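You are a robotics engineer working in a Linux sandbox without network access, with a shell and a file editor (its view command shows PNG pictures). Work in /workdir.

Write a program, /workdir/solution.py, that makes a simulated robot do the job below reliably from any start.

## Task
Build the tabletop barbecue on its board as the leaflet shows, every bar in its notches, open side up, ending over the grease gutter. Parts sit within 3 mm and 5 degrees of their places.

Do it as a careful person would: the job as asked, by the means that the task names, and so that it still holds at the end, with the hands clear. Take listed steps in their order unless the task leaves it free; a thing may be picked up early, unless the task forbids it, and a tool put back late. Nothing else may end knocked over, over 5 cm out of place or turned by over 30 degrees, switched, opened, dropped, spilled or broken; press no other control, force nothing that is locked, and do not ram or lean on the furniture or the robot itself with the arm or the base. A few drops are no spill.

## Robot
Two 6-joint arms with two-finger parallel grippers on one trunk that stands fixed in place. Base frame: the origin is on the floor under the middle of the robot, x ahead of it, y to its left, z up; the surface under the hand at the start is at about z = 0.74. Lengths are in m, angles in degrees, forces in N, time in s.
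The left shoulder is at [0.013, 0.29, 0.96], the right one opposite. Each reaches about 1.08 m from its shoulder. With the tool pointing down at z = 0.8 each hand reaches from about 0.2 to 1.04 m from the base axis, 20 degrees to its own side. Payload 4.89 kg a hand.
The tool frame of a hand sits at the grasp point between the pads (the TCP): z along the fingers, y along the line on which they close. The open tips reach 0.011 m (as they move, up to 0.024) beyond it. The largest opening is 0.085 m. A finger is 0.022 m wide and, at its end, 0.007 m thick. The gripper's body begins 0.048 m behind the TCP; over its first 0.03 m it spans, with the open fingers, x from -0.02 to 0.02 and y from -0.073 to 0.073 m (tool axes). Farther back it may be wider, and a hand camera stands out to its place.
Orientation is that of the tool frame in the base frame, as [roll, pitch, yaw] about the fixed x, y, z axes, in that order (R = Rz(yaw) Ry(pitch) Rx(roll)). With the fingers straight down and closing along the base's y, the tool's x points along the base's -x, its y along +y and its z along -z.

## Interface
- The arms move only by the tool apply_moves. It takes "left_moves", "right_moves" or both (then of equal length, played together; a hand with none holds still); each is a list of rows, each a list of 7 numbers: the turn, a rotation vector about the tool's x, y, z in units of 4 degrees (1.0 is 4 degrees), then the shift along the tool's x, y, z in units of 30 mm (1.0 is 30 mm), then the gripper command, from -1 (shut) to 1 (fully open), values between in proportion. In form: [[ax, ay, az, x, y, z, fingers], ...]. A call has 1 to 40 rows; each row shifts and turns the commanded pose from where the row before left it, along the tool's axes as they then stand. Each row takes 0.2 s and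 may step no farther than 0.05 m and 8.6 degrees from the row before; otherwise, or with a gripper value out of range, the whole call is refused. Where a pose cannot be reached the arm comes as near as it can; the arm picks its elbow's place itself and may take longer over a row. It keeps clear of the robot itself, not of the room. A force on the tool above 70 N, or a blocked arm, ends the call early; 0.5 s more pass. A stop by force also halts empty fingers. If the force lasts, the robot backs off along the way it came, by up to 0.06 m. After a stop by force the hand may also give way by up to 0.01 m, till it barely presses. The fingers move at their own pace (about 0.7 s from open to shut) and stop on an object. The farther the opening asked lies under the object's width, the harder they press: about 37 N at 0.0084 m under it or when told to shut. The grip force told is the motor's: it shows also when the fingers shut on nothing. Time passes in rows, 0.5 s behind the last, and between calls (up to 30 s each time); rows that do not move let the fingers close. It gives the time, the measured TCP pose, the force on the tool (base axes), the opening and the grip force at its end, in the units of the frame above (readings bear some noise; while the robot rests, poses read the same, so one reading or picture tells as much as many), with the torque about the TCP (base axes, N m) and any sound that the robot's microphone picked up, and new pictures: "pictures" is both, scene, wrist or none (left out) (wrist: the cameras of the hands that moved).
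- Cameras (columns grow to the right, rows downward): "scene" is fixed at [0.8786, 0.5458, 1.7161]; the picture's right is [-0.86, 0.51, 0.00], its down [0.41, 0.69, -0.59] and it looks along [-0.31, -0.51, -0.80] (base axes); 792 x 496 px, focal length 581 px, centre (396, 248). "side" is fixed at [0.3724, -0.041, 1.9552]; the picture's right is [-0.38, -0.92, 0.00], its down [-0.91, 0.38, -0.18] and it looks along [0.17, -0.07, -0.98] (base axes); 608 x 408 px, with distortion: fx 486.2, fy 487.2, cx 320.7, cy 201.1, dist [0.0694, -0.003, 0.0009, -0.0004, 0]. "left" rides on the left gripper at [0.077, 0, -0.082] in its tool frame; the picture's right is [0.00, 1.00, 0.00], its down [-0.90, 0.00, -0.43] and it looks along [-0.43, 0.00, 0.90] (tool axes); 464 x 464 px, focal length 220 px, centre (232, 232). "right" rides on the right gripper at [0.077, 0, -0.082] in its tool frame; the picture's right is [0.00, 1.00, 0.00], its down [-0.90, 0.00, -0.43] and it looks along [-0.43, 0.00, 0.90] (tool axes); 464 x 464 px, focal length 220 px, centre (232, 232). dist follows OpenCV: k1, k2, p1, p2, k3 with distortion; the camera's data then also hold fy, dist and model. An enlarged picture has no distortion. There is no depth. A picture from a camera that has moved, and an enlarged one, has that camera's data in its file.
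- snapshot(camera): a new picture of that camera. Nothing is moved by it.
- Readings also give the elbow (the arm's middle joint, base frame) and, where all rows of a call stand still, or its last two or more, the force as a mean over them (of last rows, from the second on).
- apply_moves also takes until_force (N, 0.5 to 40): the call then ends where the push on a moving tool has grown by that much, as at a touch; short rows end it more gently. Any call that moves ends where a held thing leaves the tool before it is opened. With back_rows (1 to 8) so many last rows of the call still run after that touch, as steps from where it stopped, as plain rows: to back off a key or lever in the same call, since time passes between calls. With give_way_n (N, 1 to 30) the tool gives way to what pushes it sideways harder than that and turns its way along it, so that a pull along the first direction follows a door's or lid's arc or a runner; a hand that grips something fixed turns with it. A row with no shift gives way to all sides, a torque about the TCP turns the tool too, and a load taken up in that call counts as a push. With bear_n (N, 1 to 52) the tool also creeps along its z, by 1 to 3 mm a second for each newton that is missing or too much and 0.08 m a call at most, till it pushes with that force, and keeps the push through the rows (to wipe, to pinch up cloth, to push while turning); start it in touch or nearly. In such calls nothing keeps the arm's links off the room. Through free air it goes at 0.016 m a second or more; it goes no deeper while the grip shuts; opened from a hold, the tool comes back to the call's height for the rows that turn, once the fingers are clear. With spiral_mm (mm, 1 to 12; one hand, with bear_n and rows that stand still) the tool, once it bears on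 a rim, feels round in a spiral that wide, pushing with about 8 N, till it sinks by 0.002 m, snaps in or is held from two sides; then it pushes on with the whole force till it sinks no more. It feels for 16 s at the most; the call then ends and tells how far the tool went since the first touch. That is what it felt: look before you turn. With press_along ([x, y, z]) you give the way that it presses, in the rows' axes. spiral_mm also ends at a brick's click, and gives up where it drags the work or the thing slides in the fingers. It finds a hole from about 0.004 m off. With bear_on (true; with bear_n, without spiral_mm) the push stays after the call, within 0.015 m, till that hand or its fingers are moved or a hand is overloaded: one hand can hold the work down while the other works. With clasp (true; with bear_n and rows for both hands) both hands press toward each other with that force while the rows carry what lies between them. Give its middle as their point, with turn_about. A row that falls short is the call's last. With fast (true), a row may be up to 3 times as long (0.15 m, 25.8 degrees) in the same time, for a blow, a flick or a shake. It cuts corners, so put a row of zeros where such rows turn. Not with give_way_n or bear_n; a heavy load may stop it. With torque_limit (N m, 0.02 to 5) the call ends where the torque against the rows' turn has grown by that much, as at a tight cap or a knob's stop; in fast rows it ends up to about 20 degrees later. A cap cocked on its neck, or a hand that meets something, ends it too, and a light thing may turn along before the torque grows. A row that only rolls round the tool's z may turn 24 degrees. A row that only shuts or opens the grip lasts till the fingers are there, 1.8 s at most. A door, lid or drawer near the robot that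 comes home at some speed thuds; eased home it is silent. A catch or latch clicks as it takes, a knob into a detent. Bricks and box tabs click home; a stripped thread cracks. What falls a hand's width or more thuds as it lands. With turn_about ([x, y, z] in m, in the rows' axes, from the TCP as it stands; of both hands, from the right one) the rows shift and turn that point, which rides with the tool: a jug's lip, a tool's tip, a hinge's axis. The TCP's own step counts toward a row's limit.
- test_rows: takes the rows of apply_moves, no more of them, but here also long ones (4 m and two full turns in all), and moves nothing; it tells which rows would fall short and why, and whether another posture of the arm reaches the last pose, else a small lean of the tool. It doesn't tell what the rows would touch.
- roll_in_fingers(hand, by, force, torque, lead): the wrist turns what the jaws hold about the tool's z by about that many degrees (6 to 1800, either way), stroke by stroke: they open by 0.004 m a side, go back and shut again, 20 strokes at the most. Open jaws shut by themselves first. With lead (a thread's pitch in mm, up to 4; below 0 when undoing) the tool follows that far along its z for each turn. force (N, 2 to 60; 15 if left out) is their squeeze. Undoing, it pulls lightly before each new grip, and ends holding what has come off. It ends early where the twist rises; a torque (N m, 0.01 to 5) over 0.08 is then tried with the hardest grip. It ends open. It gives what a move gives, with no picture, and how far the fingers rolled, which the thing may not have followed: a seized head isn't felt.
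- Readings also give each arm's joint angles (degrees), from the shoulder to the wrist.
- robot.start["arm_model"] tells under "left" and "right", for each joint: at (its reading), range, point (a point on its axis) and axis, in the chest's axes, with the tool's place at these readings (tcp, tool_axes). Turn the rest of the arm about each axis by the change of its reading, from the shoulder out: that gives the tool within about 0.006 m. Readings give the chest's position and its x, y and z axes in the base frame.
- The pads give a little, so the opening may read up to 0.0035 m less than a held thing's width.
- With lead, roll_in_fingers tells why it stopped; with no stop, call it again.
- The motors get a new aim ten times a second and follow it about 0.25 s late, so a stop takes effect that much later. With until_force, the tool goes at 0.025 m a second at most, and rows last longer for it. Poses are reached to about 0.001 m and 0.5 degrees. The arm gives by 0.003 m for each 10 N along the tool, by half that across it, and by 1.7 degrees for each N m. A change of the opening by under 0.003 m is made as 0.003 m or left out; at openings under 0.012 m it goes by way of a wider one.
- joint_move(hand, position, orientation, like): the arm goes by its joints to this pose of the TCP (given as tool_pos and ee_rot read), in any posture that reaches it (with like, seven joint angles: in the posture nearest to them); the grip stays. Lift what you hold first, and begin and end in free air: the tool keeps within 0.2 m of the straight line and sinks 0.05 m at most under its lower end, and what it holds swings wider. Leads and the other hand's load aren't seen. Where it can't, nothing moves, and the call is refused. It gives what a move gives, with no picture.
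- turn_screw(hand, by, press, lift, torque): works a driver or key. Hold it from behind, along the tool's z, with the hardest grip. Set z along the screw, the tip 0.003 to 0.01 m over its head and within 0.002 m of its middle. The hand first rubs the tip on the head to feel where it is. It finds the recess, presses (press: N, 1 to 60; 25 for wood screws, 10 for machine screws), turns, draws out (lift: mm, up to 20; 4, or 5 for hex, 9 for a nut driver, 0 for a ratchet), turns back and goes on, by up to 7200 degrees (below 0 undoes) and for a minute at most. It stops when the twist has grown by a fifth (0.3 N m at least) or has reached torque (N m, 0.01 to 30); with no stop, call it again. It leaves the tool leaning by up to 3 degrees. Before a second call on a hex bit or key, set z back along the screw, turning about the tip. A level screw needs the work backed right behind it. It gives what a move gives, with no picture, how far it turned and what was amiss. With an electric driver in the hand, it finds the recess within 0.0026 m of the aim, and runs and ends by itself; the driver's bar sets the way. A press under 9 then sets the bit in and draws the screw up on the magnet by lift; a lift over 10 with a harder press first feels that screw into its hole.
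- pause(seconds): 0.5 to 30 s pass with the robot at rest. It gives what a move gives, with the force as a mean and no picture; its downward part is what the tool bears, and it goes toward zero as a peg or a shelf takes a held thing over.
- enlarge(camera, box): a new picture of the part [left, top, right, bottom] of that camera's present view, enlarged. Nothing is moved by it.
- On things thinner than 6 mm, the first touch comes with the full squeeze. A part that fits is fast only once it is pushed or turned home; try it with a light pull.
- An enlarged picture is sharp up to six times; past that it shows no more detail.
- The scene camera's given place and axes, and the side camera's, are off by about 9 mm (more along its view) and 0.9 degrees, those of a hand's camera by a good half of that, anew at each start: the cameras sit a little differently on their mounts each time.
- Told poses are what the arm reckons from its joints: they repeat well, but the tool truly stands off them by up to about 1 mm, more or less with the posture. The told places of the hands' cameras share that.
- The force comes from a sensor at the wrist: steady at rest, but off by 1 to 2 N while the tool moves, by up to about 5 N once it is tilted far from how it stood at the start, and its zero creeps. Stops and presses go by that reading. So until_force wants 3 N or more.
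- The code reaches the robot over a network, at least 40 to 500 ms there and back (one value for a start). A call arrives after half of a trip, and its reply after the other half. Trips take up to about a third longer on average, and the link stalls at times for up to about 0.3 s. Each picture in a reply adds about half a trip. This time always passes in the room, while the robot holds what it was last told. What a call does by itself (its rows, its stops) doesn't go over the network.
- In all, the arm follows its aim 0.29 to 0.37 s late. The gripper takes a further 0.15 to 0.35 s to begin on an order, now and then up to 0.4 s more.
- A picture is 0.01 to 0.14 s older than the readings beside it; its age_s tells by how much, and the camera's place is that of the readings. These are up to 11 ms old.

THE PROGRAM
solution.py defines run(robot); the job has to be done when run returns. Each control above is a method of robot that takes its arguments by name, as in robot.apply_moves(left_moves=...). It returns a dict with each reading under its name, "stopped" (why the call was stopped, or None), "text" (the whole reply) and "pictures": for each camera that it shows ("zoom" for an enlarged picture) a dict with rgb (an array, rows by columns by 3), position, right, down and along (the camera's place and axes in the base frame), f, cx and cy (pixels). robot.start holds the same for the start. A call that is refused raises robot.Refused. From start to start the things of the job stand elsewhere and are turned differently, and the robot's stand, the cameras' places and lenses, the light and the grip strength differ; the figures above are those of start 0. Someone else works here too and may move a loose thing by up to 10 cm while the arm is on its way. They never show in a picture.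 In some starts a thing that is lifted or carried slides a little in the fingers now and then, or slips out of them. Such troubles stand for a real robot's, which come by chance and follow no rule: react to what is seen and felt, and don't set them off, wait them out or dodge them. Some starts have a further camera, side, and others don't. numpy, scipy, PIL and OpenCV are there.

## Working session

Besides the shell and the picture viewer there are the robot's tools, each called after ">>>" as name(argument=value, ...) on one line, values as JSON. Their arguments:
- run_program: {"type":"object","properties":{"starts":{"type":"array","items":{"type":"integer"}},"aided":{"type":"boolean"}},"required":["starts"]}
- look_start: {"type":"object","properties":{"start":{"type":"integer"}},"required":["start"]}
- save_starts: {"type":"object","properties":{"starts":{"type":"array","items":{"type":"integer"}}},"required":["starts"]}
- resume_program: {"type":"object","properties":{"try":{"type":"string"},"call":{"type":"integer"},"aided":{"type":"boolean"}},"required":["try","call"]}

Start 0 reads:
time: 0.0
left_tool_pos: [0.6437, 0.0647, 1.0155]
left_ee_rot: [-180.0, 0.0, 180.0]
left_contact_force: [0.0, 0.0, 0.0]
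left_wrist_torque: [0.0, 0.0, 0.0]
left_grip_width: 0.0853
left_finger_force: 0.1
left_joint angles: [20.0, 26.1, 0.0, 76.3, 102.4, 90.0, 20.0]
left_elbow: [0.233, 0.3489, 1.3418]
right_tool_pos: [0.6214, -0.4411, 1.0599]
right_ee_rot: [-180.0, 0.0, -180.0]
right_contact_force: [0.0, 0.0, 0.0]
right_wrist_torque: [0.0, 0.0, 0.0]
right_grip_width: 0.0853
right_finger_force: 0.0
right_joint angles: [-15.9, 8.3, 0.0, 93.2, 101.6, 90.0, -15.9]
right_elbow: [0.1209, -0.4301, 1.3811]
chest position: [0.0, 0.0001, 0.9602]
chest axes: [[1.0, 0.0, 0.0], [0.0, 1.0, 0.0], [0.0, 0.0, 1.0]]
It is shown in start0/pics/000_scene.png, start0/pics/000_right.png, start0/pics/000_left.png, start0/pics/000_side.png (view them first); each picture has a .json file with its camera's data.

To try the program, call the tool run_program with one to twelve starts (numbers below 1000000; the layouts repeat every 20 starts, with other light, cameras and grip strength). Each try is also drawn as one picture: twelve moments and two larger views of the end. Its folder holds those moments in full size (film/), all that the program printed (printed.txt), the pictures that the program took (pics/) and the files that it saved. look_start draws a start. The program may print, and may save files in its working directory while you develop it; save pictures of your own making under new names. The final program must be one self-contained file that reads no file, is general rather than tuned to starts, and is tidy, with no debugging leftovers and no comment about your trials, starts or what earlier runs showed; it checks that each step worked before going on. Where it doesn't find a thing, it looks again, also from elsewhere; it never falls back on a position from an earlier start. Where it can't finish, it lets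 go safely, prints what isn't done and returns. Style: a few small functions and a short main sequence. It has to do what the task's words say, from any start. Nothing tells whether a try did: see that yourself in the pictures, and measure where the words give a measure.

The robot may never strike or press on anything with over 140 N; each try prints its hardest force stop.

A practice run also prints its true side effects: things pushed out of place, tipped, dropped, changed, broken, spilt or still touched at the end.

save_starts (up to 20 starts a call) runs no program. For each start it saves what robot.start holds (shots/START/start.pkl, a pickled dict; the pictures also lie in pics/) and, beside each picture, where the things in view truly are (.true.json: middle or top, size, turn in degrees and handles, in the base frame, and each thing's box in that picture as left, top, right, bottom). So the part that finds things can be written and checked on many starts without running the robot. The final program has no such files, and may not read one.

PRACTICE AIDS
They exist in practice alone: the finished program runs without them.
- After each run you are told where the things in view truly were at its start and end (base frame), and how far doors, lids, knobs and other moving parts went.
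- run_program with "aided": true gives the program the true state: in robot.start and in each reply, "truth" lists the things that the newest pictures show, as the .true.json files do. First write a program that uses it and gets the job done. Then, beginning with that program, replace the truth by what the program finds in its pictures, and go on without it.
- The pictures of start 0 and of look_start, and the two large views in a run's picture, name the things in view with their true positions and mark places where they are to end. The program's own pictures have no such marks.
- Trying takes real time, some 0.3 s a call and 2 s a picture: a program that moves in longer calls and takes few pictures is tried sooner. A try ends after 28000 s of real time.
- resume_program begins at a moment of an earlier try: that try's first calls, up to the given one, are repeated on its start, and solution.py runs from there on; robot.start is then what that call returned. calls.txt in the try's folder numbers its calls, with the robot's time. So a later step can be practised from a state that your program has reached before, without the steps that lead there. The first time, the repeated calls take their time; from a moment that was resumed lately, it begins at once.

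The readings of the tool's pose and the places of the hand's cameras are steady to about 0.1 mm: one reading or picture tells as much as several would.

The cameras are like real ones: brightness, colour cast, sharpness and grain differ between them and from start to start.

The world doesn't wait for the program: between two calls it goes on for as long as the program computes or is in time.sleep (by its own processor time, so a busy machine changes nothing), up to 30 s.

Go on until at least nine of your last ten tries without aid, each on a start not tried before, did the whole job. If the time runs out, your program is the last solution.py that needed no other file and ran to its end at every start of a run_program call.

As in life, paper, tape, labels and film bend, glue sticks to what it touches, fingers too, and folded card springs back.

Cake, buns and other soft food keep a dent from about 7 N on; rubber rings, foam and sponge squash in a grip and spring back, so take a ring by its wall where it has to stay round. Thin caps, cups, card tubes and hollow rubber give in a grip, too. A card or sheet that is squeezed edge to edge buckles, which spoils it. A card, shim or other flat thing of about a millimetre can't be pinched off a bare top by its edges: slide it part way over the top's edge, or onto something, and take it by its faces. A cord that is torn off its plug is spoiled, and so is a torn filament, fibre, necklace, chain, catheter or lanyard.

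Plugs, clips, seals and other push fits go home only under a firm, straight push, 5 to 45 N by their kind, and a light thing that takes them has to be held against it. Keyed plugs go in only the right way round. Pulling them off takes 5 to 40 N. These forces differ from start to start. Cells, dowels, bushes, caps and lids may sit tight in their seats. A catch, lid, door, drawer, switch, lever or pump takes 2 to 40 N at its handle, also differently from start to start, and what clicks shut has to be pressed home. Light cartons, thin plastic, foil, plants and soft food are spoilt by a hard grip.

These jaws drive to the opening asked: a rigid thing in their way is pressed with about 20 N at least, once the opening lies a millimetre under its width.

```bash
cd /workdir; ls -laR . | head -50; cat start0/pics/*.json; nproc; free -g
```

```text
.:
total 16
drwxr-xr-x  4 agent agent 4096 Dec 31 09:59 .
drwxr-xr-x 22 root  root  4096 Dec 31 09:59 ..
drwxr-xr-x  2 agent agent 4096 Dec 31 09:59 pics
drwxr-xr-x  3 agent agent 4096 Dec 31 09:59 start0

./pics:
total 8
drwxr-xr-x 2 agent agent 4096 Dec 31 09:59 .
drwxr-xr-x 4 agent agent 4096 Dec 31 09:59 ..

./start0:
total 12
drwxr-xr-x 3 agent agent 4096 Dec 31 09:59 .
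drwxr-xr-x 4 agent agent 4096 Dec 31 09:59 ..
drwxr-xr-x 2 agent agent 4096 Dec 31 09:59 pics

./start0/pics:
total 1568
drwxr-xr-x 2 agent agent   4096 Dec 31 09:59 .
drwxr-xr-x 3 agent agent   4096 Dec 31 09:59 ..
-rw-r--r-- 1 agent agent    197 Jan  1  1970 000_left.json
-rw-r--r-- 1 agent agent 282230 Jan  1  1970 000_left.png
-rw-r--r-- 1 agent agent    197 Jan  1  1970 000_right.json
-rw-r--r-- 1 agent agent 299372 Jan  1  1970 000_right.png
-rw-r--r-- 1 agent agent    197 Jan  1  1970 000_scene.json
-rw-r--r-- 1 agent agent 566541 Jan  1  1970 000_scene.png
-rw-r--r-- 1 agent agent    276 Jan  1  1970 000_side.json
-rw-r--r-- 1 agent agent 422113 Jan  1  1970 000_side.png
{"position": [0.5669, 0.0654, 1.0968], "right": [0.0004, 1.0, -0.0007], "down": [0.9032, -0.0001, 0.4293], "along": [0.4293, -0.0007, -0.9032], "f": 219.9, "cx": 232.0, "cy": 232.0, "age_s": 0.072}{"position": [0.5437, -0.4418, 1.1414], "right": [0.0002, 1.0, -0.0003], "down": [0.9032, -0.0001, 0.4292], "along": [0.4292, -0.0005, -0.9032], "f": 219.9, "cx": 232.0, "cy": 232.0, "age_s": 0.07}{"position": [0.8786, 0.5458, 1.7161], "right": [-0.8581, 0.5135, 0.0], "down": [0.4128, 0.6898, -0.5947], "along": [-0.3054, -0.5103, -0.8039], "f": 580.6, "cx": 396.0, "cy": 248.0, "age_s": 0.07}{"position": [0.3724, -0.041, 1.9552], "right": [-0.3814, -0.9244, 0.0], "down": [-0.9089, 0.375, -0.1823], "along": [0.1685, -0.0695, -0.9832], "f": 486.2, "cx": 320.7, "cy": 201.1, "fy": 487.2, "dist": [0.0694, -0.003, 0.0009, -0.0004, 0], "model": "radial", "age_s": 0.092}2
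               total        used        free      shared  buff/cache   available
Mem:               3           0           3           0           0           3
Swap:              0           0           0
```

View /workdir/start0/pics/000_scene.png

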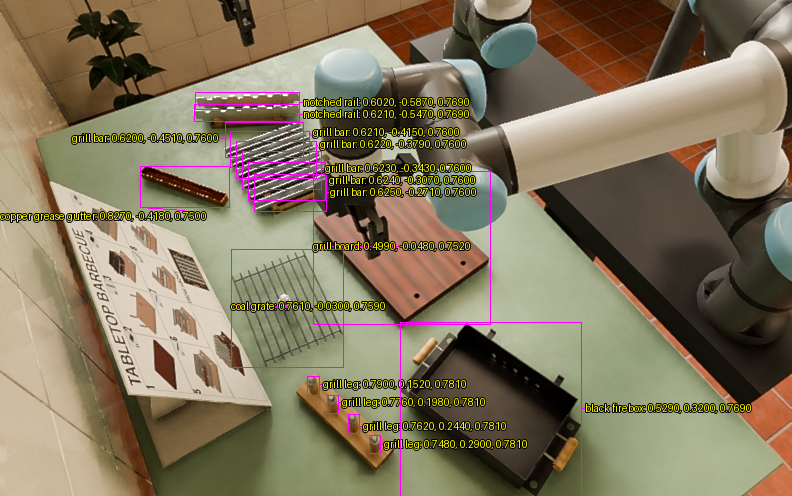

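View /workdir/start0/pics/000_right.png

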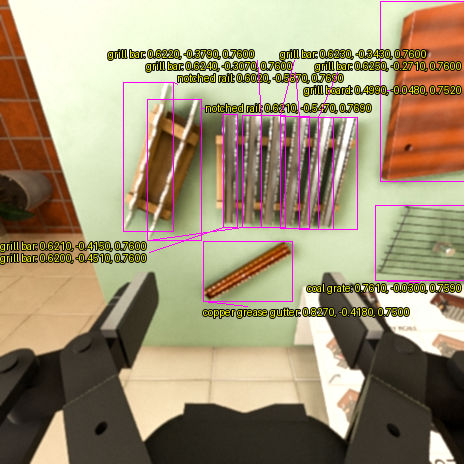

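View /workdir/start0/pics/000_left.png

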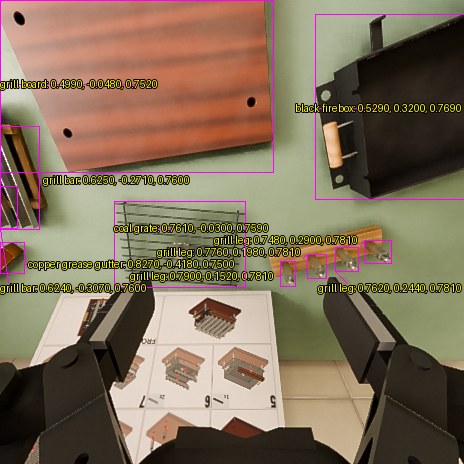

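View /workdir/start0/pics/000_side.png

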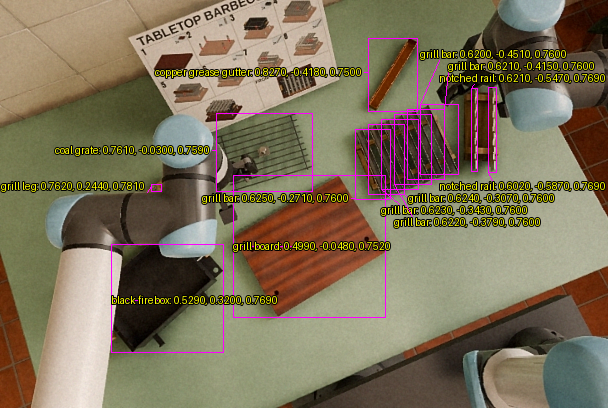

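>>> save_starts(starts=[0,1,2,3,4,5,6,7,8,9,10,11,12,13,14,15,16,17,18,19])

```text
shots/0: start.pkl, pics/000_scene.true.json, pics/000_right.true.json, pics/000_left.true.json, pics/000_side.true.json
shots/1: start.pkl, pics/000_scene.true.json, pics/000_right.true.json, pics/000_left.true.json, pics/000_side.true.json
shots/2: start.pkl, pics/000_scene.true.json, pics/000_right.true.json, pics/000_left.true.json, pics/000_side.true.json
shots/3: start.pkl, pics/000_scene.true.json, pics/000_right.true.json, pics/000_left.true.json, pics/000_side.true.json
shots/4: start.pkl, pics/000_scene.true.json, pics/000_right.true.json, pics/000_left.true.json, pics/000_side.true.json
shots/5: start.pkl, pics/000_scene.true.json, pics/000_right.true.json, pics/000_left.true.json, pics/000_side.true.json
shots/6: start.pkl, pics/000_scene.true.json, pics/000_right.true.json, pics/000_left.true.json, pics/000_side.true.json
shots/7: start.pkl, pics/000_scene.true.json, pics/000_right.true.json, pics/000_left.true.json, pics/000_side.true.json
shots/8: start.pkl, pics/000_scene.true.json, pics/000_right.true.json, pics/000_left.true.json, pics/000_side.true.json
shots/9: start.pkl, pics/000_scene.true.json, pics/000_right.true.json, pics/000_left.true.json, pics/000_side.true.json
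shots/10: start.pkl, pics/000_scene.true.json, pics/000_right.true.json, pics/000_left.true.json, pics/000_side.true.json
shots/11: start.pkl, pics/000_scene.true.json, pics/000_right.true.json, pics/000_left.true.json, pics/000_side.true.json
shots/12: start.pkl, pics/000_scene.true.json, pics/000_right.true.json, pics/000_left.true.json, pics/000_side.true.json
shots/13: start.pkl, pics/000_scene.true.json, pics/000_right.true.json, pics/000_left.true.json, pics/000_side.true.json
shots/14: start.pkl, pics/000_scene.true.json, pics/000_right.true.json, pics/000_left.true.json, pics/000_side.true.json
shots/15: start.pkl, pics/000_scene.true.json, pics/000_right.true.json, pics/000_left.true.json, pics/000_side.true.json
shots/16: start.pkl, pics/000_scene.true.json, pics/000_right.true.json, pics/000_left.true.json, pics/000_side.true.json
shots/17: start.pkl, pics/000_scene.true.json, pics/000_right.true.json, pics/000_left.true.json, pics/000_side.true.json
shots/18: start.pkl, pics/000_scene.true.json, pics/000_right.true.json, pics/000_left.true.json, pics/000_side.true.json
shots/19: start.pkl, pics/000_scene.true.json, pics/000_right.true.json, pics/000_left.true.json, pics/000_side.true.json
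```

```bash
cd /workdir; ls; ls shots shots/0 shots/0/* | head -60; cat shots/0/pics/*scene*.true.json
```

```text
pics
shots
start0
shots/0/start.pkl

shots:
0
1
10
11
12
13
14
15
16
17
18
19
2
3
4
5
6
7
8
9

shots/0:
pics
start.pkl

shots/0/pics:
000_left.json
000_left.png
000_left.true.json
000_right.json
000_right.png
000_right.true.json
000_scene.json
000_scene.png
000_scene.true.json
000_side.json
000_side.png
000_side.true.json
{"time_s": 0.0, "things": [{"name": "grill board", "centre": [0.499, -0.048, 0.752], "size": [0.3, 0.22, 0.024], "yaw": -82.0, "tilt": 0, "foot_top_z": [0.74, 0.764], "box": [313, 171, 490, 324]}, {"name": "grill leg", "centre": [0.748, 0.29, 0.781], "size": [0.016, 0.016, 0.066], "yaw": -73.0, "tilt": 0, "foot_top_z": [0.748, 0.814], "box": [369, 435, 380, 453]}, {"name": "grill leg", "centre": [0.762, 0.244, 0.781], "size": [0.016, 0.016, 0.066], "yaw": -73.0, "tilt": 0, "foot_top_z": [0.748, 0.814], "box": [348, 414, 359, 433]}, {"name": "grill leg", "centre": [0.776, 0.198, 0.781], "size": [0.016, 0.016, 0.066], "yaw": -73.0, "tilt": 0, "foot_top_z": [0.748, 0.814], "box": [327, 395, 338, 413]}, {"name": "grill leg", "centre": [0.79, 0.152, 0.781], "size": [0.016, 0.016, 0.066], "yaw": -73.0, "tilt": 0, "foot_top_z": [0.748, 0.814], "box": [307, 376, 319, 395]}, {"name": "black firebox", "centre": [0.529, 0.32, 0.769], "size": [0.296, 0.196, 0.058], "yaw": -70.0, "tilt": 0, "foot_top_z": [0.74, 0.798], "box": [400, 322, 581, 496]}, {"name": "coal grate", "centre": [0.761, -0.03, 0.759], "size": [0.21, 0.15, 0.038], "yaw": -95.0, "tilt": 0, "foot_top_z": [0.74, 0.778], "box": [231, 249, 343, 367]}, {"name": "notched rail", "centre": [0.621, -0.547, 0.769], "size": [0.244, 0.004, 0.034], "yaw": -25.0, "tilt": 0, "foot_top_z": [0.752, 0.786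], "box": [194, 104, 299, 121]}, {"name": "notched rail", "centre": [0.602, -0.587, 0.769], "size": [0.244, 0.004, 0.034], "yaw": -25.0, "tilt": 0, "foot_top_z": [0.752, 0.786], "box": [195, 92, 299, 109]}, {"name": "grill bar", "centre": [0.625, -0.271, 0.76], "size": [0.02, 0.184, 0.016], "yaw": -92.0, "tilt": 0, "foot_top_z": [0.752, 0.768], "box": [254, 174, 326, 211]}, {"name": "grill bar", "centre": [0.624, -0.307, 0.76], "size": [0.02, 0.184, 0.016], "yaw": -92.0, "tilt": 0, "foot_top_z": [0.752, 0.768], "box": [248, 162, 325, 200]}, {"name": "grill bar", "centre": [0.623, -0.343, 0.76], "size": [0.02, 0.184, 0.016], "yaw": -92.0, "tilt": 0, "foot_top_z": [0.752, 0.768], "box": [242, 151, 321, 189]}, {"name": "grill bar", "centre": [0.622, -0.379, 0.76], "size": [0.02, 0.184, 0.016], "yaw": -92.0, "tilt": 0, "foot_top_z": [0.752, 0.768], "box": [236, 141, 316, 178]}, {"name": "grill bar", "centre": [0.621, -0.415, 0.76], "size": [0.02, 0.184, 0.016], "yaw": -92.0, "tilt": 0, "foot_top_z": [0.752, 0.768], "box": [230, 131, 309, 167]}, {"name": "grill bar", "centre": [0.62, -0.451, 0.76], "size": [0.02, 0.184, 0.016], "yaw": -92.0, "tilt": 0, "foot_top_z": [0.752, 0.768], "box": [225, 122, 303, 157]}, {"name": "copper grease gutter", "centre": [0.827, -0.418, 0.75], "size": [0.212, 0.025, 0.02], "yaw": 126.0, "tilt": 0, "foot_top_z": [0.74, 0.76], "box": [140, 166, 229, 207]}]}
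```

```bash
cd /workdir; cat > summ.py <<'E'
import json,pickle,glob,numpy as np
for s in range(20):
    st=pickle.load(open(f'shots/{s}/start.pkl','rb'))
    things={}
    for f in glob.glob(f'shots/{s}/pics/*.true.json'):
        for t in json.load(open(f))['things']:
            things[(t['name'],tuple(t['centre']))]=t
    print('==',s,list(st['pictures']),st['left_tool_pos'],st['right_tool_pos'],st['chest position'], 'scene',st['pictures']['scene']['position'],st['pictures']['scene']['rgb'].shape,st['pictures']['scene']['f'],st['pictures']['left']['f'])
    seen={}
    for k,t in sorted(things.items()):
        seen.setdefault(t['name'],[]).append(t)
    for n,l in seen.items():
        print('  ',n,len(l),l[0]['size'],l[0]['foot_top_z'],[ (t['centre'][:2],t['yaw']) for t in (l if len(l)<3 else [l[0],l[-1]])])
E
python3 summ.py; python3 -c "
import pickle
st=pickle.load(open('/workdir/shots/0/start.pkl','rb'))
print(st.keys()); print(st['text']); print(st['arm_model'])"
```

```text
== 0 ['scene', 'right', 'left', 'side'] [0.6437, 0.0647, 1.0155] [0.6214, -0.4411, 1.0599] [0.0, 0.0001, 0.9602] scene [0.8786 0.5458 1.7161] (496, 792, 3) 580.6 219.9
   black firebox 1 [0.296, 0.196, 0.058] [0.74, 0.798] [([0.529, 0.32], -70.0)]
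   coal grate 1 [0.21, 0.15, 0.038] [0.74, 0.778] [([0.761, -0.03], -95.0)]
   copper grease gutter 1 [0.212, 0.025, 0.02] [0.74, 0.76] [([0.827, -0.418], 126.0)]
   grill bar 6 [0.02, 0.184, 0.016] [0.752, 0.768] [([0.62, -0.451], -92.0), ([0.625, -0.271], -92.0)]
   grill board 1 [0.3, 0.22, 0.024] [0.74, 0.764] [([0.499, -0.048], -82.0)]
   grill leg 4 [0.016, 0.016, 0.066] [0.748, 0.814] [([0.748, 0.29], -73.0), ([0.79, 0.152], -73.0)]
   notched rail 2 [0.244, 0.004, 0.034] [0.752, 0.786] [([0.602, -0.587], -25.0), ([0.621, -0.547], -25.0)]
== 1 ['scene', 'right', 'left', 'side'] [0.5406, 0.1473, 1.055] [0.6495, -0.3759, 1.034] [0.0001, -0.0, 0.96] scene [0.7059 0.5663 1.7523] (496, 792, 3) 497.4 219.9
   black firebox 1 [0.296, 0.196, 0.058] [0.74, 0.798] [([0.464, 0.331], -168.0)]
   coal grate 1 [0.21, 0.15, 0.038] [0.74, 0.778] [([0.743, 0.093], -94.0)]
   copper grease gutter 1 [0.212, 0.025, 0.02] [0.74, 0.76] [([0.814, -0.397], 100.0)]
   grill bar 6 [0.02, 0.184, 0.016] [0.74, 0.756] [([0.491, -0.281], 18.0), ([0.725, -0.208], -89.0)]
   grill board 1 [0.3, 0.22, 0.024] [0.74, 0.764] [([0.521, 0.014], -92.0)]
   grill leg 4 [0.016, 0.016, 0.066] [0.748, 0.814] [([0.805, 0.257], -119.0), ([0.875, 0.383], -119.0)]
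   notched rail 2 [0.244, 0.004, 0.034] [0.752, 0.786] [([0.601, -0.464], 7.0), ([0.607, -0.507], 7.0)]
== 2 ['scene', 'right', 'left', 'side'] [0.6391, 0.1753, 1.0455] [0.5592, -0.3816, 1.054] [0.0001, -0.0, 0.9601] scene [ 0.0424 -0.801   1.4286] (496, 792, 3) 623.3 219.9
   black firebox 1 [0.296, 0.196, 0.058] [0.74, 0.798] [([0.529, 0.347], -97.0)]
   coal grate 1 [0.21, 0.15, 0.038] [0.74, 0.778] [([0.765, 0.0], -90.0)]
   copper grease gutter 1 [0.212, 0.025, 0.02] [0.74, 0.76] [([0.841, -0.268], 21.0)]
   grill bar 6 [0.02, 0.184, 0.016] [0.752, 0.768] [([0.582, -0.345], -99.0), ([0.627, -0.593], -63.0)]
   grill board 1 [0.3, 0.22, 0.024] [0.74, 0.764] [([0.558, 0.009], -89.0)]
   grill leg 4 [0.016, 0.016, 0.066] [0.748, 0.814] [([0.754, 0.206], -106.0), ([0.795, 0.344], -106.0)]
   notched rail 2 [0.244, 0.004, 0.034] [0.752, 0.786] [([0.69, -0.507], -1.0), ([0.691, -0.463], -1.0)]
== 3 ['scene', 'right', 'left', 'side'] [0.5471, 0.1202, 1.0333] [0.4963, -0.3995, 1.0069] [-0.0001, 0.0001, 0.9601] scene [ 0.3987 -0.81    1.668 ] (496, 792, 3) 483.1 219.9
   black firebox 1 [0.296, 0.196, 0.058] [0.74, 0.798] [([0.613, 0.238], -175.0)]
   coal grate 1 [0.21, 0.15, 0.038] [0.74, 0.778] [([0.865, -0.1], -90.0)]
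   copper grease gutter 1 [0.212, 0.025, 0.02] [0.74, 0.76] [([0.885, -0.431], -73.0)]
   grill bar 6 [0.02, 0.184, 0.016] [0.752, 0.768] [([0.727, -0.311], -89.0), ([0.729, -0.455], -89.0)]
   grill board 1 [0.3, 0.22, 0.024] [0.74, 0.764] [([0.641, -0.11], -99.0)]
   grill leg 4 [0.016, 0.016, 0.066] [0.748, 0.814] [([0.832, 0.281], -72.0), ([0.876, 0.144], -72.0)]
   notched rail 2 [0.244, 0.004, 0.034] [0.752, 0.786] [([0.701, -0.592], 30.0), ([0.723, -0.63], 30.0)]
== 4 ['scene', 'right', 'left', 'side'] [0.5726, 0.216, 1.0721] [0.5672, -0.2695, 1.0377] [0.0001, -0.0001, 0.9599] scene [0.839  0.5748 1.585 ] (496, 792, 3) 503.3 219.9
   black firebox 1 [0.296, 0.196, 0.058] [0.74, 0.798] [([0.554, 0.281], -170.0)]
   coal grate 1 [0.21, 0.15, 0.038] [0.74, 0.778] [([0.76, 0.008], -88.0)]
   copper grease gutter 1 [0.212, 0.025, 0.02] [0.74, 0.76] [([0.817, -0.301], -84.0)]
   grill bar 6 [0.02, 0.184, 0.016] [0.74, 0.756] [([0.5, -0.238], -165.0), ([0.649, -0.195], -92.0)]
   grill board 1 [0.3, 0.22, 0.024] [0.74, 0.764] [([0.499, 0.01], 175.0)]
   grill leg 4 [0.016, 0.016, 0.066] [0.748, 0.814] [([0.784, 0.215], -95.0), ([0.798, 0.359], -95.0)]
   notched rail 2 [0.244, 0.004, 0.034] [0.752, 0.786] [([0.575, -0.518], 31.0), ([0.597, -0.556], 31.0)]
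== 5 ['scene', 'right', 'left', 'side'] [0.635, 0.2439, 1.0348] [0.7081, -0.3596, 1.0369] [-0.0001, 0.0001, 0.96] scene [-0.1734  1.0147  1.5927] (496, 792, 3) 681.4 219.9
   black firebox 1 [0.296, 0.196, 0.058] [0.74, 0.798] [([0.598, 0.472], -93.0)]
   coal grate 1 [0.21, 0.15, 0.038] [0.74, 0.778] [([0.746, 0.051], -87.0)]
   copper grease gutter 1 [0.212, 0.025, 0.02] [0.74, 0.76] [([0.786, -0.197], -98.0)]
   grill bar 6 [0.02, 0.184, 0.016] [0.752, 0.768] [([0.601, -0.296], -93.0), ([0.611, -0.116], -93.0)]
   grill board 1 [0.3, 0.22, 0.024] [0.74, 0.764] [([0.503, 0.088], -87.0)]
   grill leg 4 [0.016, 0.016, 0.066] [0.748, 0.814] [([0.787, 0.394], -79.0), ([0.815, 0.253], -79.0)]
   notched rail 2 [0.244, 0.004, 0.034] [0.752, 0.786] [([0.548, -0.395], 7.0), ([0.553, -0.438], 7.0)]
== 6 ['scene', 'right', 'left', 'side'] [0.5374, 0.3015, 1.0341] [0.5995, -0.1817, 1.005] [0.0, 0.0001, 0.9598] scene [ 0.9615 -0.4547  1.734 ] (496, 792, 3) 454.7 219.9
   black firebox 1 [0.296, 0.196, 0.058] [0.74, 0.798] [([0.627, 0.484], -8.0)]
   coal grate 1 [0.21, 0.15, 0.038] [0.74, 0.778] [([0.787, 0.116], -92.0)]
   copper grease gutter 1 [0.212, 0.025, 0.02] [0.74, 0.76] [([0.947, -0.258], 107.0)]
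   grill bar 6 [0.02, 0.184, 0.016] [0.752, 0.768] [([0.667, -0.116], -55.0), ([0.771, -0.263], -55.0)]
   grill board 1 [0.3, 0.22, 0.024] [0.74, 0.764] [([0.573, 0.139], -93.0)]
   grill leg 4 [0.016, 0.016, 0.066] [0.748, 0.814] [([0.861, 0.49], -68.0), ([0.915, 0.356], -68.0)]
   notched rail 2 [0.244, 0.004, 0.034] [0.752, 0.786] [([0.552, -0.419], -13.0), ([0.562, -0.376], -13.0)]
== 7 ['scene', 'right', 'left', 'side'] [0.7101, 0.2857, 1.0033] [0.5244, -0.1982, 1.0234] [0.0, -0.0, 0.96] scene [-0.0937 -0.9673  2.2076] (496, 792, 3) 681.4 219.9
   black firebox 1 [0.296, 0.196, 0.058] [0.74, 0.798] [([0.557, 0.425], -169.0)]
   coal grate 1 [0.21, 0.15, 0.038] [0.74, 0.778] [([0.814, 0.058], -92.0)]
   copper grease gutter 1 [0.212, 0.025, 0.02] [0.74, 0.76] [([0.896, -0.319], -98.0)]
   grill bar 6 [0.02, 0.184, 0.016] [0.74, 0.756] [([0.556, -0.248], -9.0), ([0.736, -0.104], 93.0)]
   grill board 1 [0.3, 0.22, 0.024] [0.74, 0.764] [([0.538, 0.086], -12.0)]
   grill leg 4 [0.016, 0.016, 0.066] [0.748, 0.814] [([0.763, 0.432], -87.0), ([0.771, 0.289], -87.0)]
   notched rail 2 [0.244, 0.004, 0.034] [0.752, 0.786] [([0.658, -0.427], 12.0), ([0.667, -0.47], 12.0)]
== 8 ['scene', 'right', 'left', 'side'] [0.6203, 0.2612, 1.0335] [0.6403, -0.2898, 1.0215] [-0.0, -0.0001, 0.96] scene [-0.0746  1.3943  1.821 ] (496, 792, 3) 681.4 219.9
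   black firebox 1 [0.296, 0.196, 0.058] [0.74, 0.798] [([0.572, 0.376], 143.0)]
   coal grate 1 [0.21, 0.15, 0.038] [0.74, 0.778] [([0.727, 0.008], -94.0)]
   copper grease gutter 1 [0.212, 0.025, 0.02] [0.74, 0.76] [([0.893, -0.355], -106.0)]
   grill bar 6 [0.02, 0.184, 0.016] [0.74, 0.756] [([0.579, -0.578], 75.0), ([0.631, -0.15], -94.0)]
   grill board 1 [0.3, 0.22, 0.024] [0.74, 0.764] [([0.449, 0.054], 5.0)]
   grill leg 4 [0.016, 0.016, 0.066] [0.748, 0.814] [([0.794, 0.431], -81.0), ([0.816, 0.289], -81.0)]
   notched rail 2 [0.244, 0.004, 0.034] [0.752, 0.786] [([0.609, -0.435], 13.0), ([0.62, -0.478], 13.0)]
== 9 ['scene', 'right', 'left', 'side'] [0.5661, 0.2026, 1.0698] [0.6063, -0.319, 1.0498] [-0.0001, -0.0002, 0.9601] scene [ 0.9285 -0.4954  1.7642] (496, 792, 3) 462.6 219.9
   black firebox 1 [0.296, 0.196, 0.058] [0.74, 0.798] [([0.53, 0.418], -87.0)]
   coal grate 1 [0.21, 0.15, 0.038] [0.74, 0.778] [([0.749, 0.073], -84.0)]
   copper grease gutter 1 [0.212, 0.025, 0.02] [0.74, 0.76] [([0.85, -0.298], -126.0)]
   grill bar 6 [0.02, 0.184, 0.016] [0.74, 0.756] [([0.502, -0.291], 178.0), ([0.631, -0.17], -93.0)]
   grill board 1 [0.3, 0.22, 0.024] [0.74, 0.764] [([0.499, 0.05], -102.0)]
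   grill leg 4 [0.016, 0.016, 0.066] [0.748, 0.814] [([0.693, 0.512], -86.0), ([0.702, 0.368], -86.0)]
   notched rail 2 [0.244, 0.004, 0.034] [0.752, 0.786] [([0.63, -0.457], 0.0), ([0.63, -0.413], 0.0)]
== 10 ['scene', 'right', 'left', 'side'] [0.5006, 0.2521, 1.0394] [0.6305, -0.2595, 0.9894] [0.0, -0.0, 0.9599] scene [0.1131 0.9072 1.474 ] (496, 792, 3) 604.5 219.9
   black firebox 1 [0.296, 0.196, 0.058] [0.74, 0.798] [([0.701, 0.535], -70.0)]
   coal grate 1 [0.21, 0.15, 0.038] [0.74, 0.778] [([0.836, 0.144], -92.0)]
   copper grease gutter 1 [0.212, 0.025, 0.02] [0.74, 0.76] [([0.9, -0.274], 95.0)]
   grill bar 6 [0.02, 0.184, 0.016] [0.74, 0.756] [([0.604, -0.233], 174.0), ([0.77, -0.113], -95.0)]
   grill board 1 [0.3, 0.22, 0.024] [0.74, 0.764] [([0.561, 0.114], -115.0)]
   grill leg 4 [0.016, 0.016, 0.066] [0.748, 0.814] [([0.919, 0.306], -104.0), ([0.954, 0.445], -104.0)]
   notched rail 2 [0.244, 0.004, 0.034] [0.752, 0.786] [([0.766, -0.425], 3.0), ([0.768, -0.469], 3.0)]
== 11 ['scene', 'right', 'left', 'side'] [0.5513, 0.102, 1.0556] [0.5391, -0.3541, 1.0738] [0.0001, 0.0001, 0.9599] scene [0.528  0.6669 1.6235] (496, 792, 3) 448.1 219.9
   black firebox 1 [0.296, 0.196, 0.058] [0.74, 0.798] [([0.702, 0.336], 80.0)]
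   coal grate 1 [0.21, 0.15, 0.038] [0.74, 0.778] [([0.86, -0.073], -85.0)]
   copper grease gutter 1 [0.212, 0.025, 0.02] [0.74, 0.76] [([0.978, -0.344], -28.0)]
   grill bar 6 [0.02, 0.184, 0.016] [0.74, 0.756] [([0.59, -0.314], -174.0), ([0.733, -0.421], -89.0)]
   grill board 1 [0.3, 0.22, 0.024] [0.74, 0.764] [([0.65, -0.05], -90.0)]
   grill leg 4 [0.016, 0.016, 0.066] [0.748, 0.814] [([0.87, 0.246], -84.0), ([0.885, 0.103], -84.0)]
   notched rail 2 [0.244, 0.004, 0.034] [0.752, 0.786] [([0.747, -0.54], 5.0), ([0.751, -0.584], 5.0)]
== 12 ['scene', 'right', 'left', 'side'] [0.5904, 0.2104, 1.083] [0.6031, -0.3209, 1.033] [-0.0001, 0.0, 0.96] scene [0.9246 1.0449 1.9098] (496, 792, 3) 681.4 219.9
   black firebox 1 [0.296, 0.196, 0.058] [0.74, 0.798] [([0.516, 0.486], 66.0)]
   coal grate 1 [0.21, 0.15, 0.038] [0.74, 0.778] [([0.749, 0.059], -88.0)]
   copper grease gutter 1 [0.212, 0.025, 0.02] [0.74, 0.76] [([0.792, -0.224], -77.0)]
   grill bar 6 [0.02, 0.184, 0.016] [0.74, 0.756] [([0.507, -0.291], 175.0), ([0.644, -0.288], -89.0)]
   grill board 1 [0.3, 0.22, 0.024] [0.74, 0.764] [([0.468, 0.088], -150.0)]
   grill leg 4 [0.016, 0.016, 0.066] [0.748, 0.814] [([0.737, 0.502], -79.0), ([0.764, 0.361], -79.0)]
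   notched rail 2 [0.244, 0.004, 0.034] [0.752, 0.786] [([0.654, -0.484], -23.0), ([0.672, -0.443], -23.0)]
== 13 ['scene', 'right', 'left', 'side'] [0.5458, 0.1268, 1.011] [0.6879, -0.3931, 0.9896] [-0.0001, 0.0, 0.96] scene [0.9282 0.6459 1.7182] (496, 792, 3) 479.5 219.9
   black firebox 1 [0.296, 0.196, 0.058] [0.74, 0.798] [([0.54, 0.41], -164.0)]
   coal grate 1 [0.21, 0.15, 0.038] [0.74, 0.778] [([0.762, -0.002], -90.0)]
   copper grease gutter 1 [0.212, 0.025, 0.02] [0.74, 0.76] [([0.885, -0.374], 174.0)]
   grill bar 6 [0.02, 0.184, 0.016] [0.74, 0.756] [([0.49, -0.297], -11.0), ([0.655, -0.594], 72.0)]
   grill board 1 [0.3, 0.22, 0.024] [0.74, 0.764] [([0.515, 0.015], 82.0)]
   grill leg 4 [0.016, 0.016, 0.066] [0.748, 0.814] [([0.778, 0.277], -101.0), ([0.807, 0.418], -101.0)]
   notched rail 2 [0.244, 0.004, 0.034] [0.752, 0.786] [([0.541, -0.5], -1.0), ([0.541, -0.456], -1.0)]
== 14 ['scene', 'right', 'left', 'side'] [0.5712, 0.2255, 1.0563] [0.6379, -0.2401, 1.0379] [-0.0001, -0.0, 0.9599] scene [0.8615 0.8629 1.5878] (496, 792, 3) 615.4 219.9
   black firebox 1 [0.296, 0.196, 0.058] [0.74, 0.798] [([0.487, 0.498], -85.0)]
   coal grate 1 [0.21, 0.15, 0.038] [0.74, 0.778] [([0.775, 0.102], -91.0)]
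   copper grease gutter 1 [0.212, 0.025, 0.02] [0.74, 0.76] [([0.86, -0.293], 101.0)]
   grill bar 6 [0.02, 0.184, 0.016] [0.74, 0.756] [([0.51, -0.239], -176.0), ([0.645, -0.099], -93.0)]
   grill board 1 [0.3, 0.22, 0.024] [0.74, 0.764] [([0.457, 0.101], 174.0)]
   grill leg 4 [0.016, 0.016, 0.066] [0.748, 0.814] [([0.748, 0.414], -62.0), ([0.816, 0.287], -62.0)]
   notched rail 2 [0.244, 0.004, 0.034] [0.752, 0.786] [([0.61, -0.451], -6.0), ([0.615, -0.408], -6.0)]
== 15 ['scene', 'right', 'left', 'side'] [0.5238, 0.1997, 1.077] [0.5125, -0.2268, 0.99] [0.0, -0.0, 0.9599] scene [ 0.8475 -0.7009  1.6416] (496, 792, 3) 473.5 219.9
   black firebox 1 [0.296, 0.196, 0.058] [0.74, 0.798] [([0.561, 0.4], -127.0)]
   coal grate 1 [0.21, 0.15, 0.038] [0.74, 0.778] [([0.76, 0.027], -97.0)]
   copper grease gutter 1 [0.212, 0.025, 0.02] [0.74, 0.76] [([0.749, -0.282], -92.0)]
   grill bar 6 [0.02, 0.184, 0.016] [0.74, 0.756] [([0.487, -0.269], -4.0), ([0.87, -0.319], 144.0)]
   grill board 1 [0.3, 0.22, 0.024] [0.74, 0.764] [([0.537, 0.007], -92.0)]
   grill leg 4 [0.016, 0.016, 0.066] [0.748, 0.814] [([0.791, 0.431], -85.0), ([0.804, 0.288], -85.0)]
   notched rail 2 [0.244, 0.004, 0.034] [0.752, 0.786] [([0.59, -0.467], 9.0), ([0.597, -0.511], 9.0)]
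== 16 ['scene', 'right', 'left', 'side'] [0.5728, 0.2284, 0.9872] [0.5362, -0.1624, 1.0373] [-0.0, 0.0, 0.9601] scene [ 0.1137 -0.9003  2.303 ] (496, 792, 3) 681.4 219.9
   black firebox 1 [0.296, 0.196, 0.058] [0.74, 0.798] [([0.523, 0.383], -97.0)]
   coal grate 1 [0.21, 0.15, 0.038] [0.74, 0.778] [([0.816, 0.089], -92.0)]
   copper grease gutter 1 [0.212, 0.025, 0.02] [0.74, 0.76] [([0.979, -0.243], 60.0)]
   grill bar 6 [0.02, 0.184, 0.016] [0.752, 0.768] [([0.698, -0.3], -92.0), ([0.704, -0.12], -92.0)]
   grill board 1 [0.3, 0.22, 0.024] [0.74, 0.764] [([0.545, 0.068], -169.0)]
   grill leg 4 [0.016, 0.016, 0.066] [0.748, 0.814] [([0.768, 0.526], -85.0), ([0.781, 0.383], -85.0)]
   notched rail 2 [0.244, 0.004, 0.034] [0.752, 0.786] [([0.545, -0.435], -4.0), ([0.548, -0.391], -4.0)]
== 17 ['scene', 'right', 'left', 'side'] [0.5453, 0.2528, 0.9886] [0.5329, -0.1743, 0.9968] [-0.0001, 0.0002, 0.96] scene [0.2754 0.9417 1.4573] (496, 792, 3) 474.5 219.9
   black firebox 1 [0.296, 0.196, 0.058] [0.74, 0.798] [([0.589, 0.528], -100.0)]
   coal grate 1 [0.21, 0.15, 0.038] [0.74, 0.778] [([0.769, 0.122], -88.0)]
   copper grease gutter 1 [0.212, 0.025, 0.02] [0.74, 0.76] [([0.919, -0.22], 28.0)]
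   grill bar 6 [0.02, 0.184, 0.016] [0.74, 0.756] [([0.517, -0.051], 87.0), ([0.909, -0.093], 87.0)]
   grill board 1 [0.3, 0.22, 0.024] [0.74, 0.764] [([0.558, 0.186], 92.0)]
   grill leg 4 [0.016, 0.016, 0.066] [0.748, 0.814] [([0.81, 0.464], -92.0), ([0.814, 0.608], -92.0)]
   notched rail 2 [0.244, 0.004, 0.034] [0.752, 0.786] [([0.58, -0.357], -5.0), ([0.583, -0.313], -5.0)]
== 18 ['scene', 'right', 'left', 'side'] [0.6071, 0.1364, 1.07] [0.56, -0.3398, 0.9989] [-0.0001, -0.0002, 0.9601] scene [ 0.4345 -0.6713  1.7037] (496, 792, 3) 439.0 219.9
   black firebox 1 [0.296, 0.196, 0.058] [0.74, 0.798] [([0.595, 0.36], -107.0)]
   coal grate 1 [0.21, 0.15, 0.038] [0.74, 0.778] [([0.816, 0.024], -85.0)]
   copper grease gutter 1 [0.212, 0.025, 0.02] [0.74, 0.76] [([0.856, -0.364], 104.0)]
   grill bar 6 [0.02, 0.184, 0.016] [0.752, 0.768] [([0.694, -0.394], -93.0), ([0.705, -0.214], -93.0)]
   grill board 1 [0.3, 0.22, 0.024] [0.74, 0.764] [([0.584, -0.009], -95.0)]
   grill leg 4 [0.016, 0.016, 0.066] [0.748, 0.814] [([0.781, 0.375], -80.0), ([0.805, 0.233], -80.0)]
   notched rail 2 [0.244, 0.004, 0.034] [0.752, 0.786] [([0.67, -0.558], -7.0), ([0.675, -0.514], -7.0)]
== 19 ['scene', 'right', 'left', 'side'] [0.5267, 0.1902, 1.0473] [0.665, -0.3925, 0.9891] [0.0002, -0.0002, 0.96] scene [ 1.0318 -0.6904  1.5838] (496, 792, 3) 464.1 219.9
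   black firebox 1 [0.296, 0.196, 0.058] [0.74, 0.798] [([0.655, 0.386], -151.0)]
   coal grate 1 [0.21, 0.15, 0.038] [0.74, 0.778] [([0.862, -0.04], -90.0)]
   copper grease gutter 1 [0.212, 0.025, 0.02] [0.74, 0.76] [([0.846, -0.305], -65.0)]
   grill bar 6 [0.02, 0.184, 0.016] [0.752, 0.768] [([0.645, -0.164], -78.0), ([0.96, -0.361], -16.0)]
   grill board 1 [0.3, 0.22, 0.024] [0.74, 0.764] [([0.597, 0.033], 4.0)]
   grill leg 4 [0.016, 0.016, 0.066] [0.748, 0.814] [([0.878, 0.336], -83.0), ([0.895, 0.193], -83.0)]
   notched rail 2 [0.244, 0.004, 0.034] [0.752, 0.786] [([0.712, -0.481], 2.0), ([0.714, -0.525], 2.0)]
dict_keys(['stopped', 'text', 'time', 'left_tool_pos', 'left_ee_rot', 'left_contact_force', 'left_wrist_torque', 'left_grip_width', 'left_finger_force', 'left_joint angles', 'left_elbow', 'right_tool_pos', 'right_ee_rot', 'right_contact_force', 'right_wrist_torque', 'right_grip_width', 'right_finger_force', 'right_joint angles', 'right_elbow', 'chest position', 'chest axes', 'pictures', 'arm_model'])
time: 0.0
left_tool_pos: [0.6437, 0.0647, 1.0155]
left_ee_rot: [-180.0, 0.0, 180.0]
left_contact_force: [0.0, 0.0, 0.0]
left_wrist_torque: [0.0, 0.0, 0.0]
left_grip_width: 0.0853
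left_finger_force: 0.1
left_joint angles: [20.0, 26.1, 0.0, 76.3, 102.4, 90.0, 20.0]
left_elbow: [0.233, 0.3489, 1.3418]
right_tool_pos: [0.6214, -0.4411, 1.0599]
right_ee_rot: [-180.0, 0.0, -180.0]
right_contact_force: [0.0, 0.0, 0.0]
right_wrist_torque: [0.0, 0.0, 0.0]
right_grip_width: 0.0853
right_finger_force: 0.0
right_joint angles: [-15.9, 8.3, 0.0, 93.2, 101.6, 90.0, -15.9]
right_elbow: [0.1209, -0.4301, 1.3811]
chest position: [0.0, 0.0001, 0.9602]
chest axes: [[1.0, 0.0, 0.0], [0.0, 1.0, 0.0], [0.0, 0.0, 1.0]]
{'left': {'at': [20.01, 26.11, 0.0, 76.28, 102.39, 89.98, 20.02], 'range': [[-170.0, 170.0], [-95.0, 112.0], [0.0, 0.0], [2.0, 164.0], [-66.0, 273.0], [-170.0, 170.0], [-175.0, 175.0]], 'point': [[0.06, 0.42, 0.0], [0.0128, 0.2903, 0.0], [0.0128, 0.2903, 0.0], [0.2333, 0.3494, 0.3816], [0.5931, 0.2184, 0.2976], [0.5496, 0.0991, 0.2976], [0.6436, 0.0648, 0.1976]], 'axis': [[0.0, 0.0, -1.0], [0.3422, 0.9396, 0.0], [0.0, 0.0, 0.0], [0.3422, 0.9396, 0.0], [-0.3422, -0.9396, 0.0], [0.9396, -0.3422, 0.0001], [0.0, 0.0003, 1.0]], 'slides': [False, False, False, False, False, False, False], 'tcp': [0.6436, 0.0648, 0.0555], 'tool_axes': [[-1.0, -0.0001, 0.0], [-0.0001, 1.0, -0.0003], [0.0, -0.0003, -1.0]]}, 'right': {'at': [-15.95, 8.33, 0.0, 93.23, 101.56, 90.01, -15.95], 'range': [[-170.0, 170.0], [-95.0, 112.0], [0.0, 0.0], [2.0, 164.0], [-66.0, 273.0], [-170.0, 170.0], [-175.0, 175.0]], 'point': [[0.06, -0.42, 0.0], [0.0979, -0.2873, 0.0], [0.0979, -0.2873, 0.0], [0.1212, -0.4302, 0.4205], [0.4904, -0.5357, 0.3419], [0.5253, -0.4136, 0.3419], [0.6214, -0.4411, 0.2419]], 'axis': [[0.0, 0.0, 1.0], [0.2748, 0.9615, 0.0], [0.0, 0.0, 0.0], [0.2748, 0.9615, 0.0], [-0.2748, -0.9615, 0.0], [-0.9615, 0.2748, 0.0002], [-0.0002, 0.0, -1.0]], 'slides': [False, False, False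, False, False, False, False], 'tcp': [0.6214, -0.4411, 0.0998], 'tool_axes': [[-1.0, 0.0, 0.0002], [0.0, 1.0, 0.0], [-0.0002, 0.0, -1.0]]}}
```

```bash
cd /workdir; mkdir -p v; cat > mont.py <<'E'
import sys,cv2,numpy as np
def mont(files,out,cols,scale=1.0):
    ims=[cv2.imread(f) if isinstance(f,str) else f for f in files]
    ims=[cv2.resize(i,None,fx=scale,fy=scale,interpolation=cv2.INTER_AREA if scale<1 else cv2.INTER_CUBIC) for i in ims]
    h=max(i.shape[0] for i in ims);w=max(i.shape[1] for i in ims)
    rows=(len(ims)+cols-1)//cols
    M=np.zeros((rows*h,cols*w,3),np.uint8)
    for k,i in enumerate(ims):
        M[k//cols*h:k//cols*h+i.shape[0],k%cols*w:k%cols*w+i.shape[1]]=i
    cv2.imwrite(out,M)
if __name__=='__main__':
    mont(sys.argv[4:],sys.argv[1],int(sys.argv[2]),float(sys.argv[3]))
E
python3 mont.py v/a.png 3 1 shots/{1,2,3,4,5,6,7,8,9}/pics/000_side.png
python3 mont.py v/b.png 3 1 shots/{10,11,12,13,14,15,16,17,19}/pics/000_side.png
```

```text
(no output)
```

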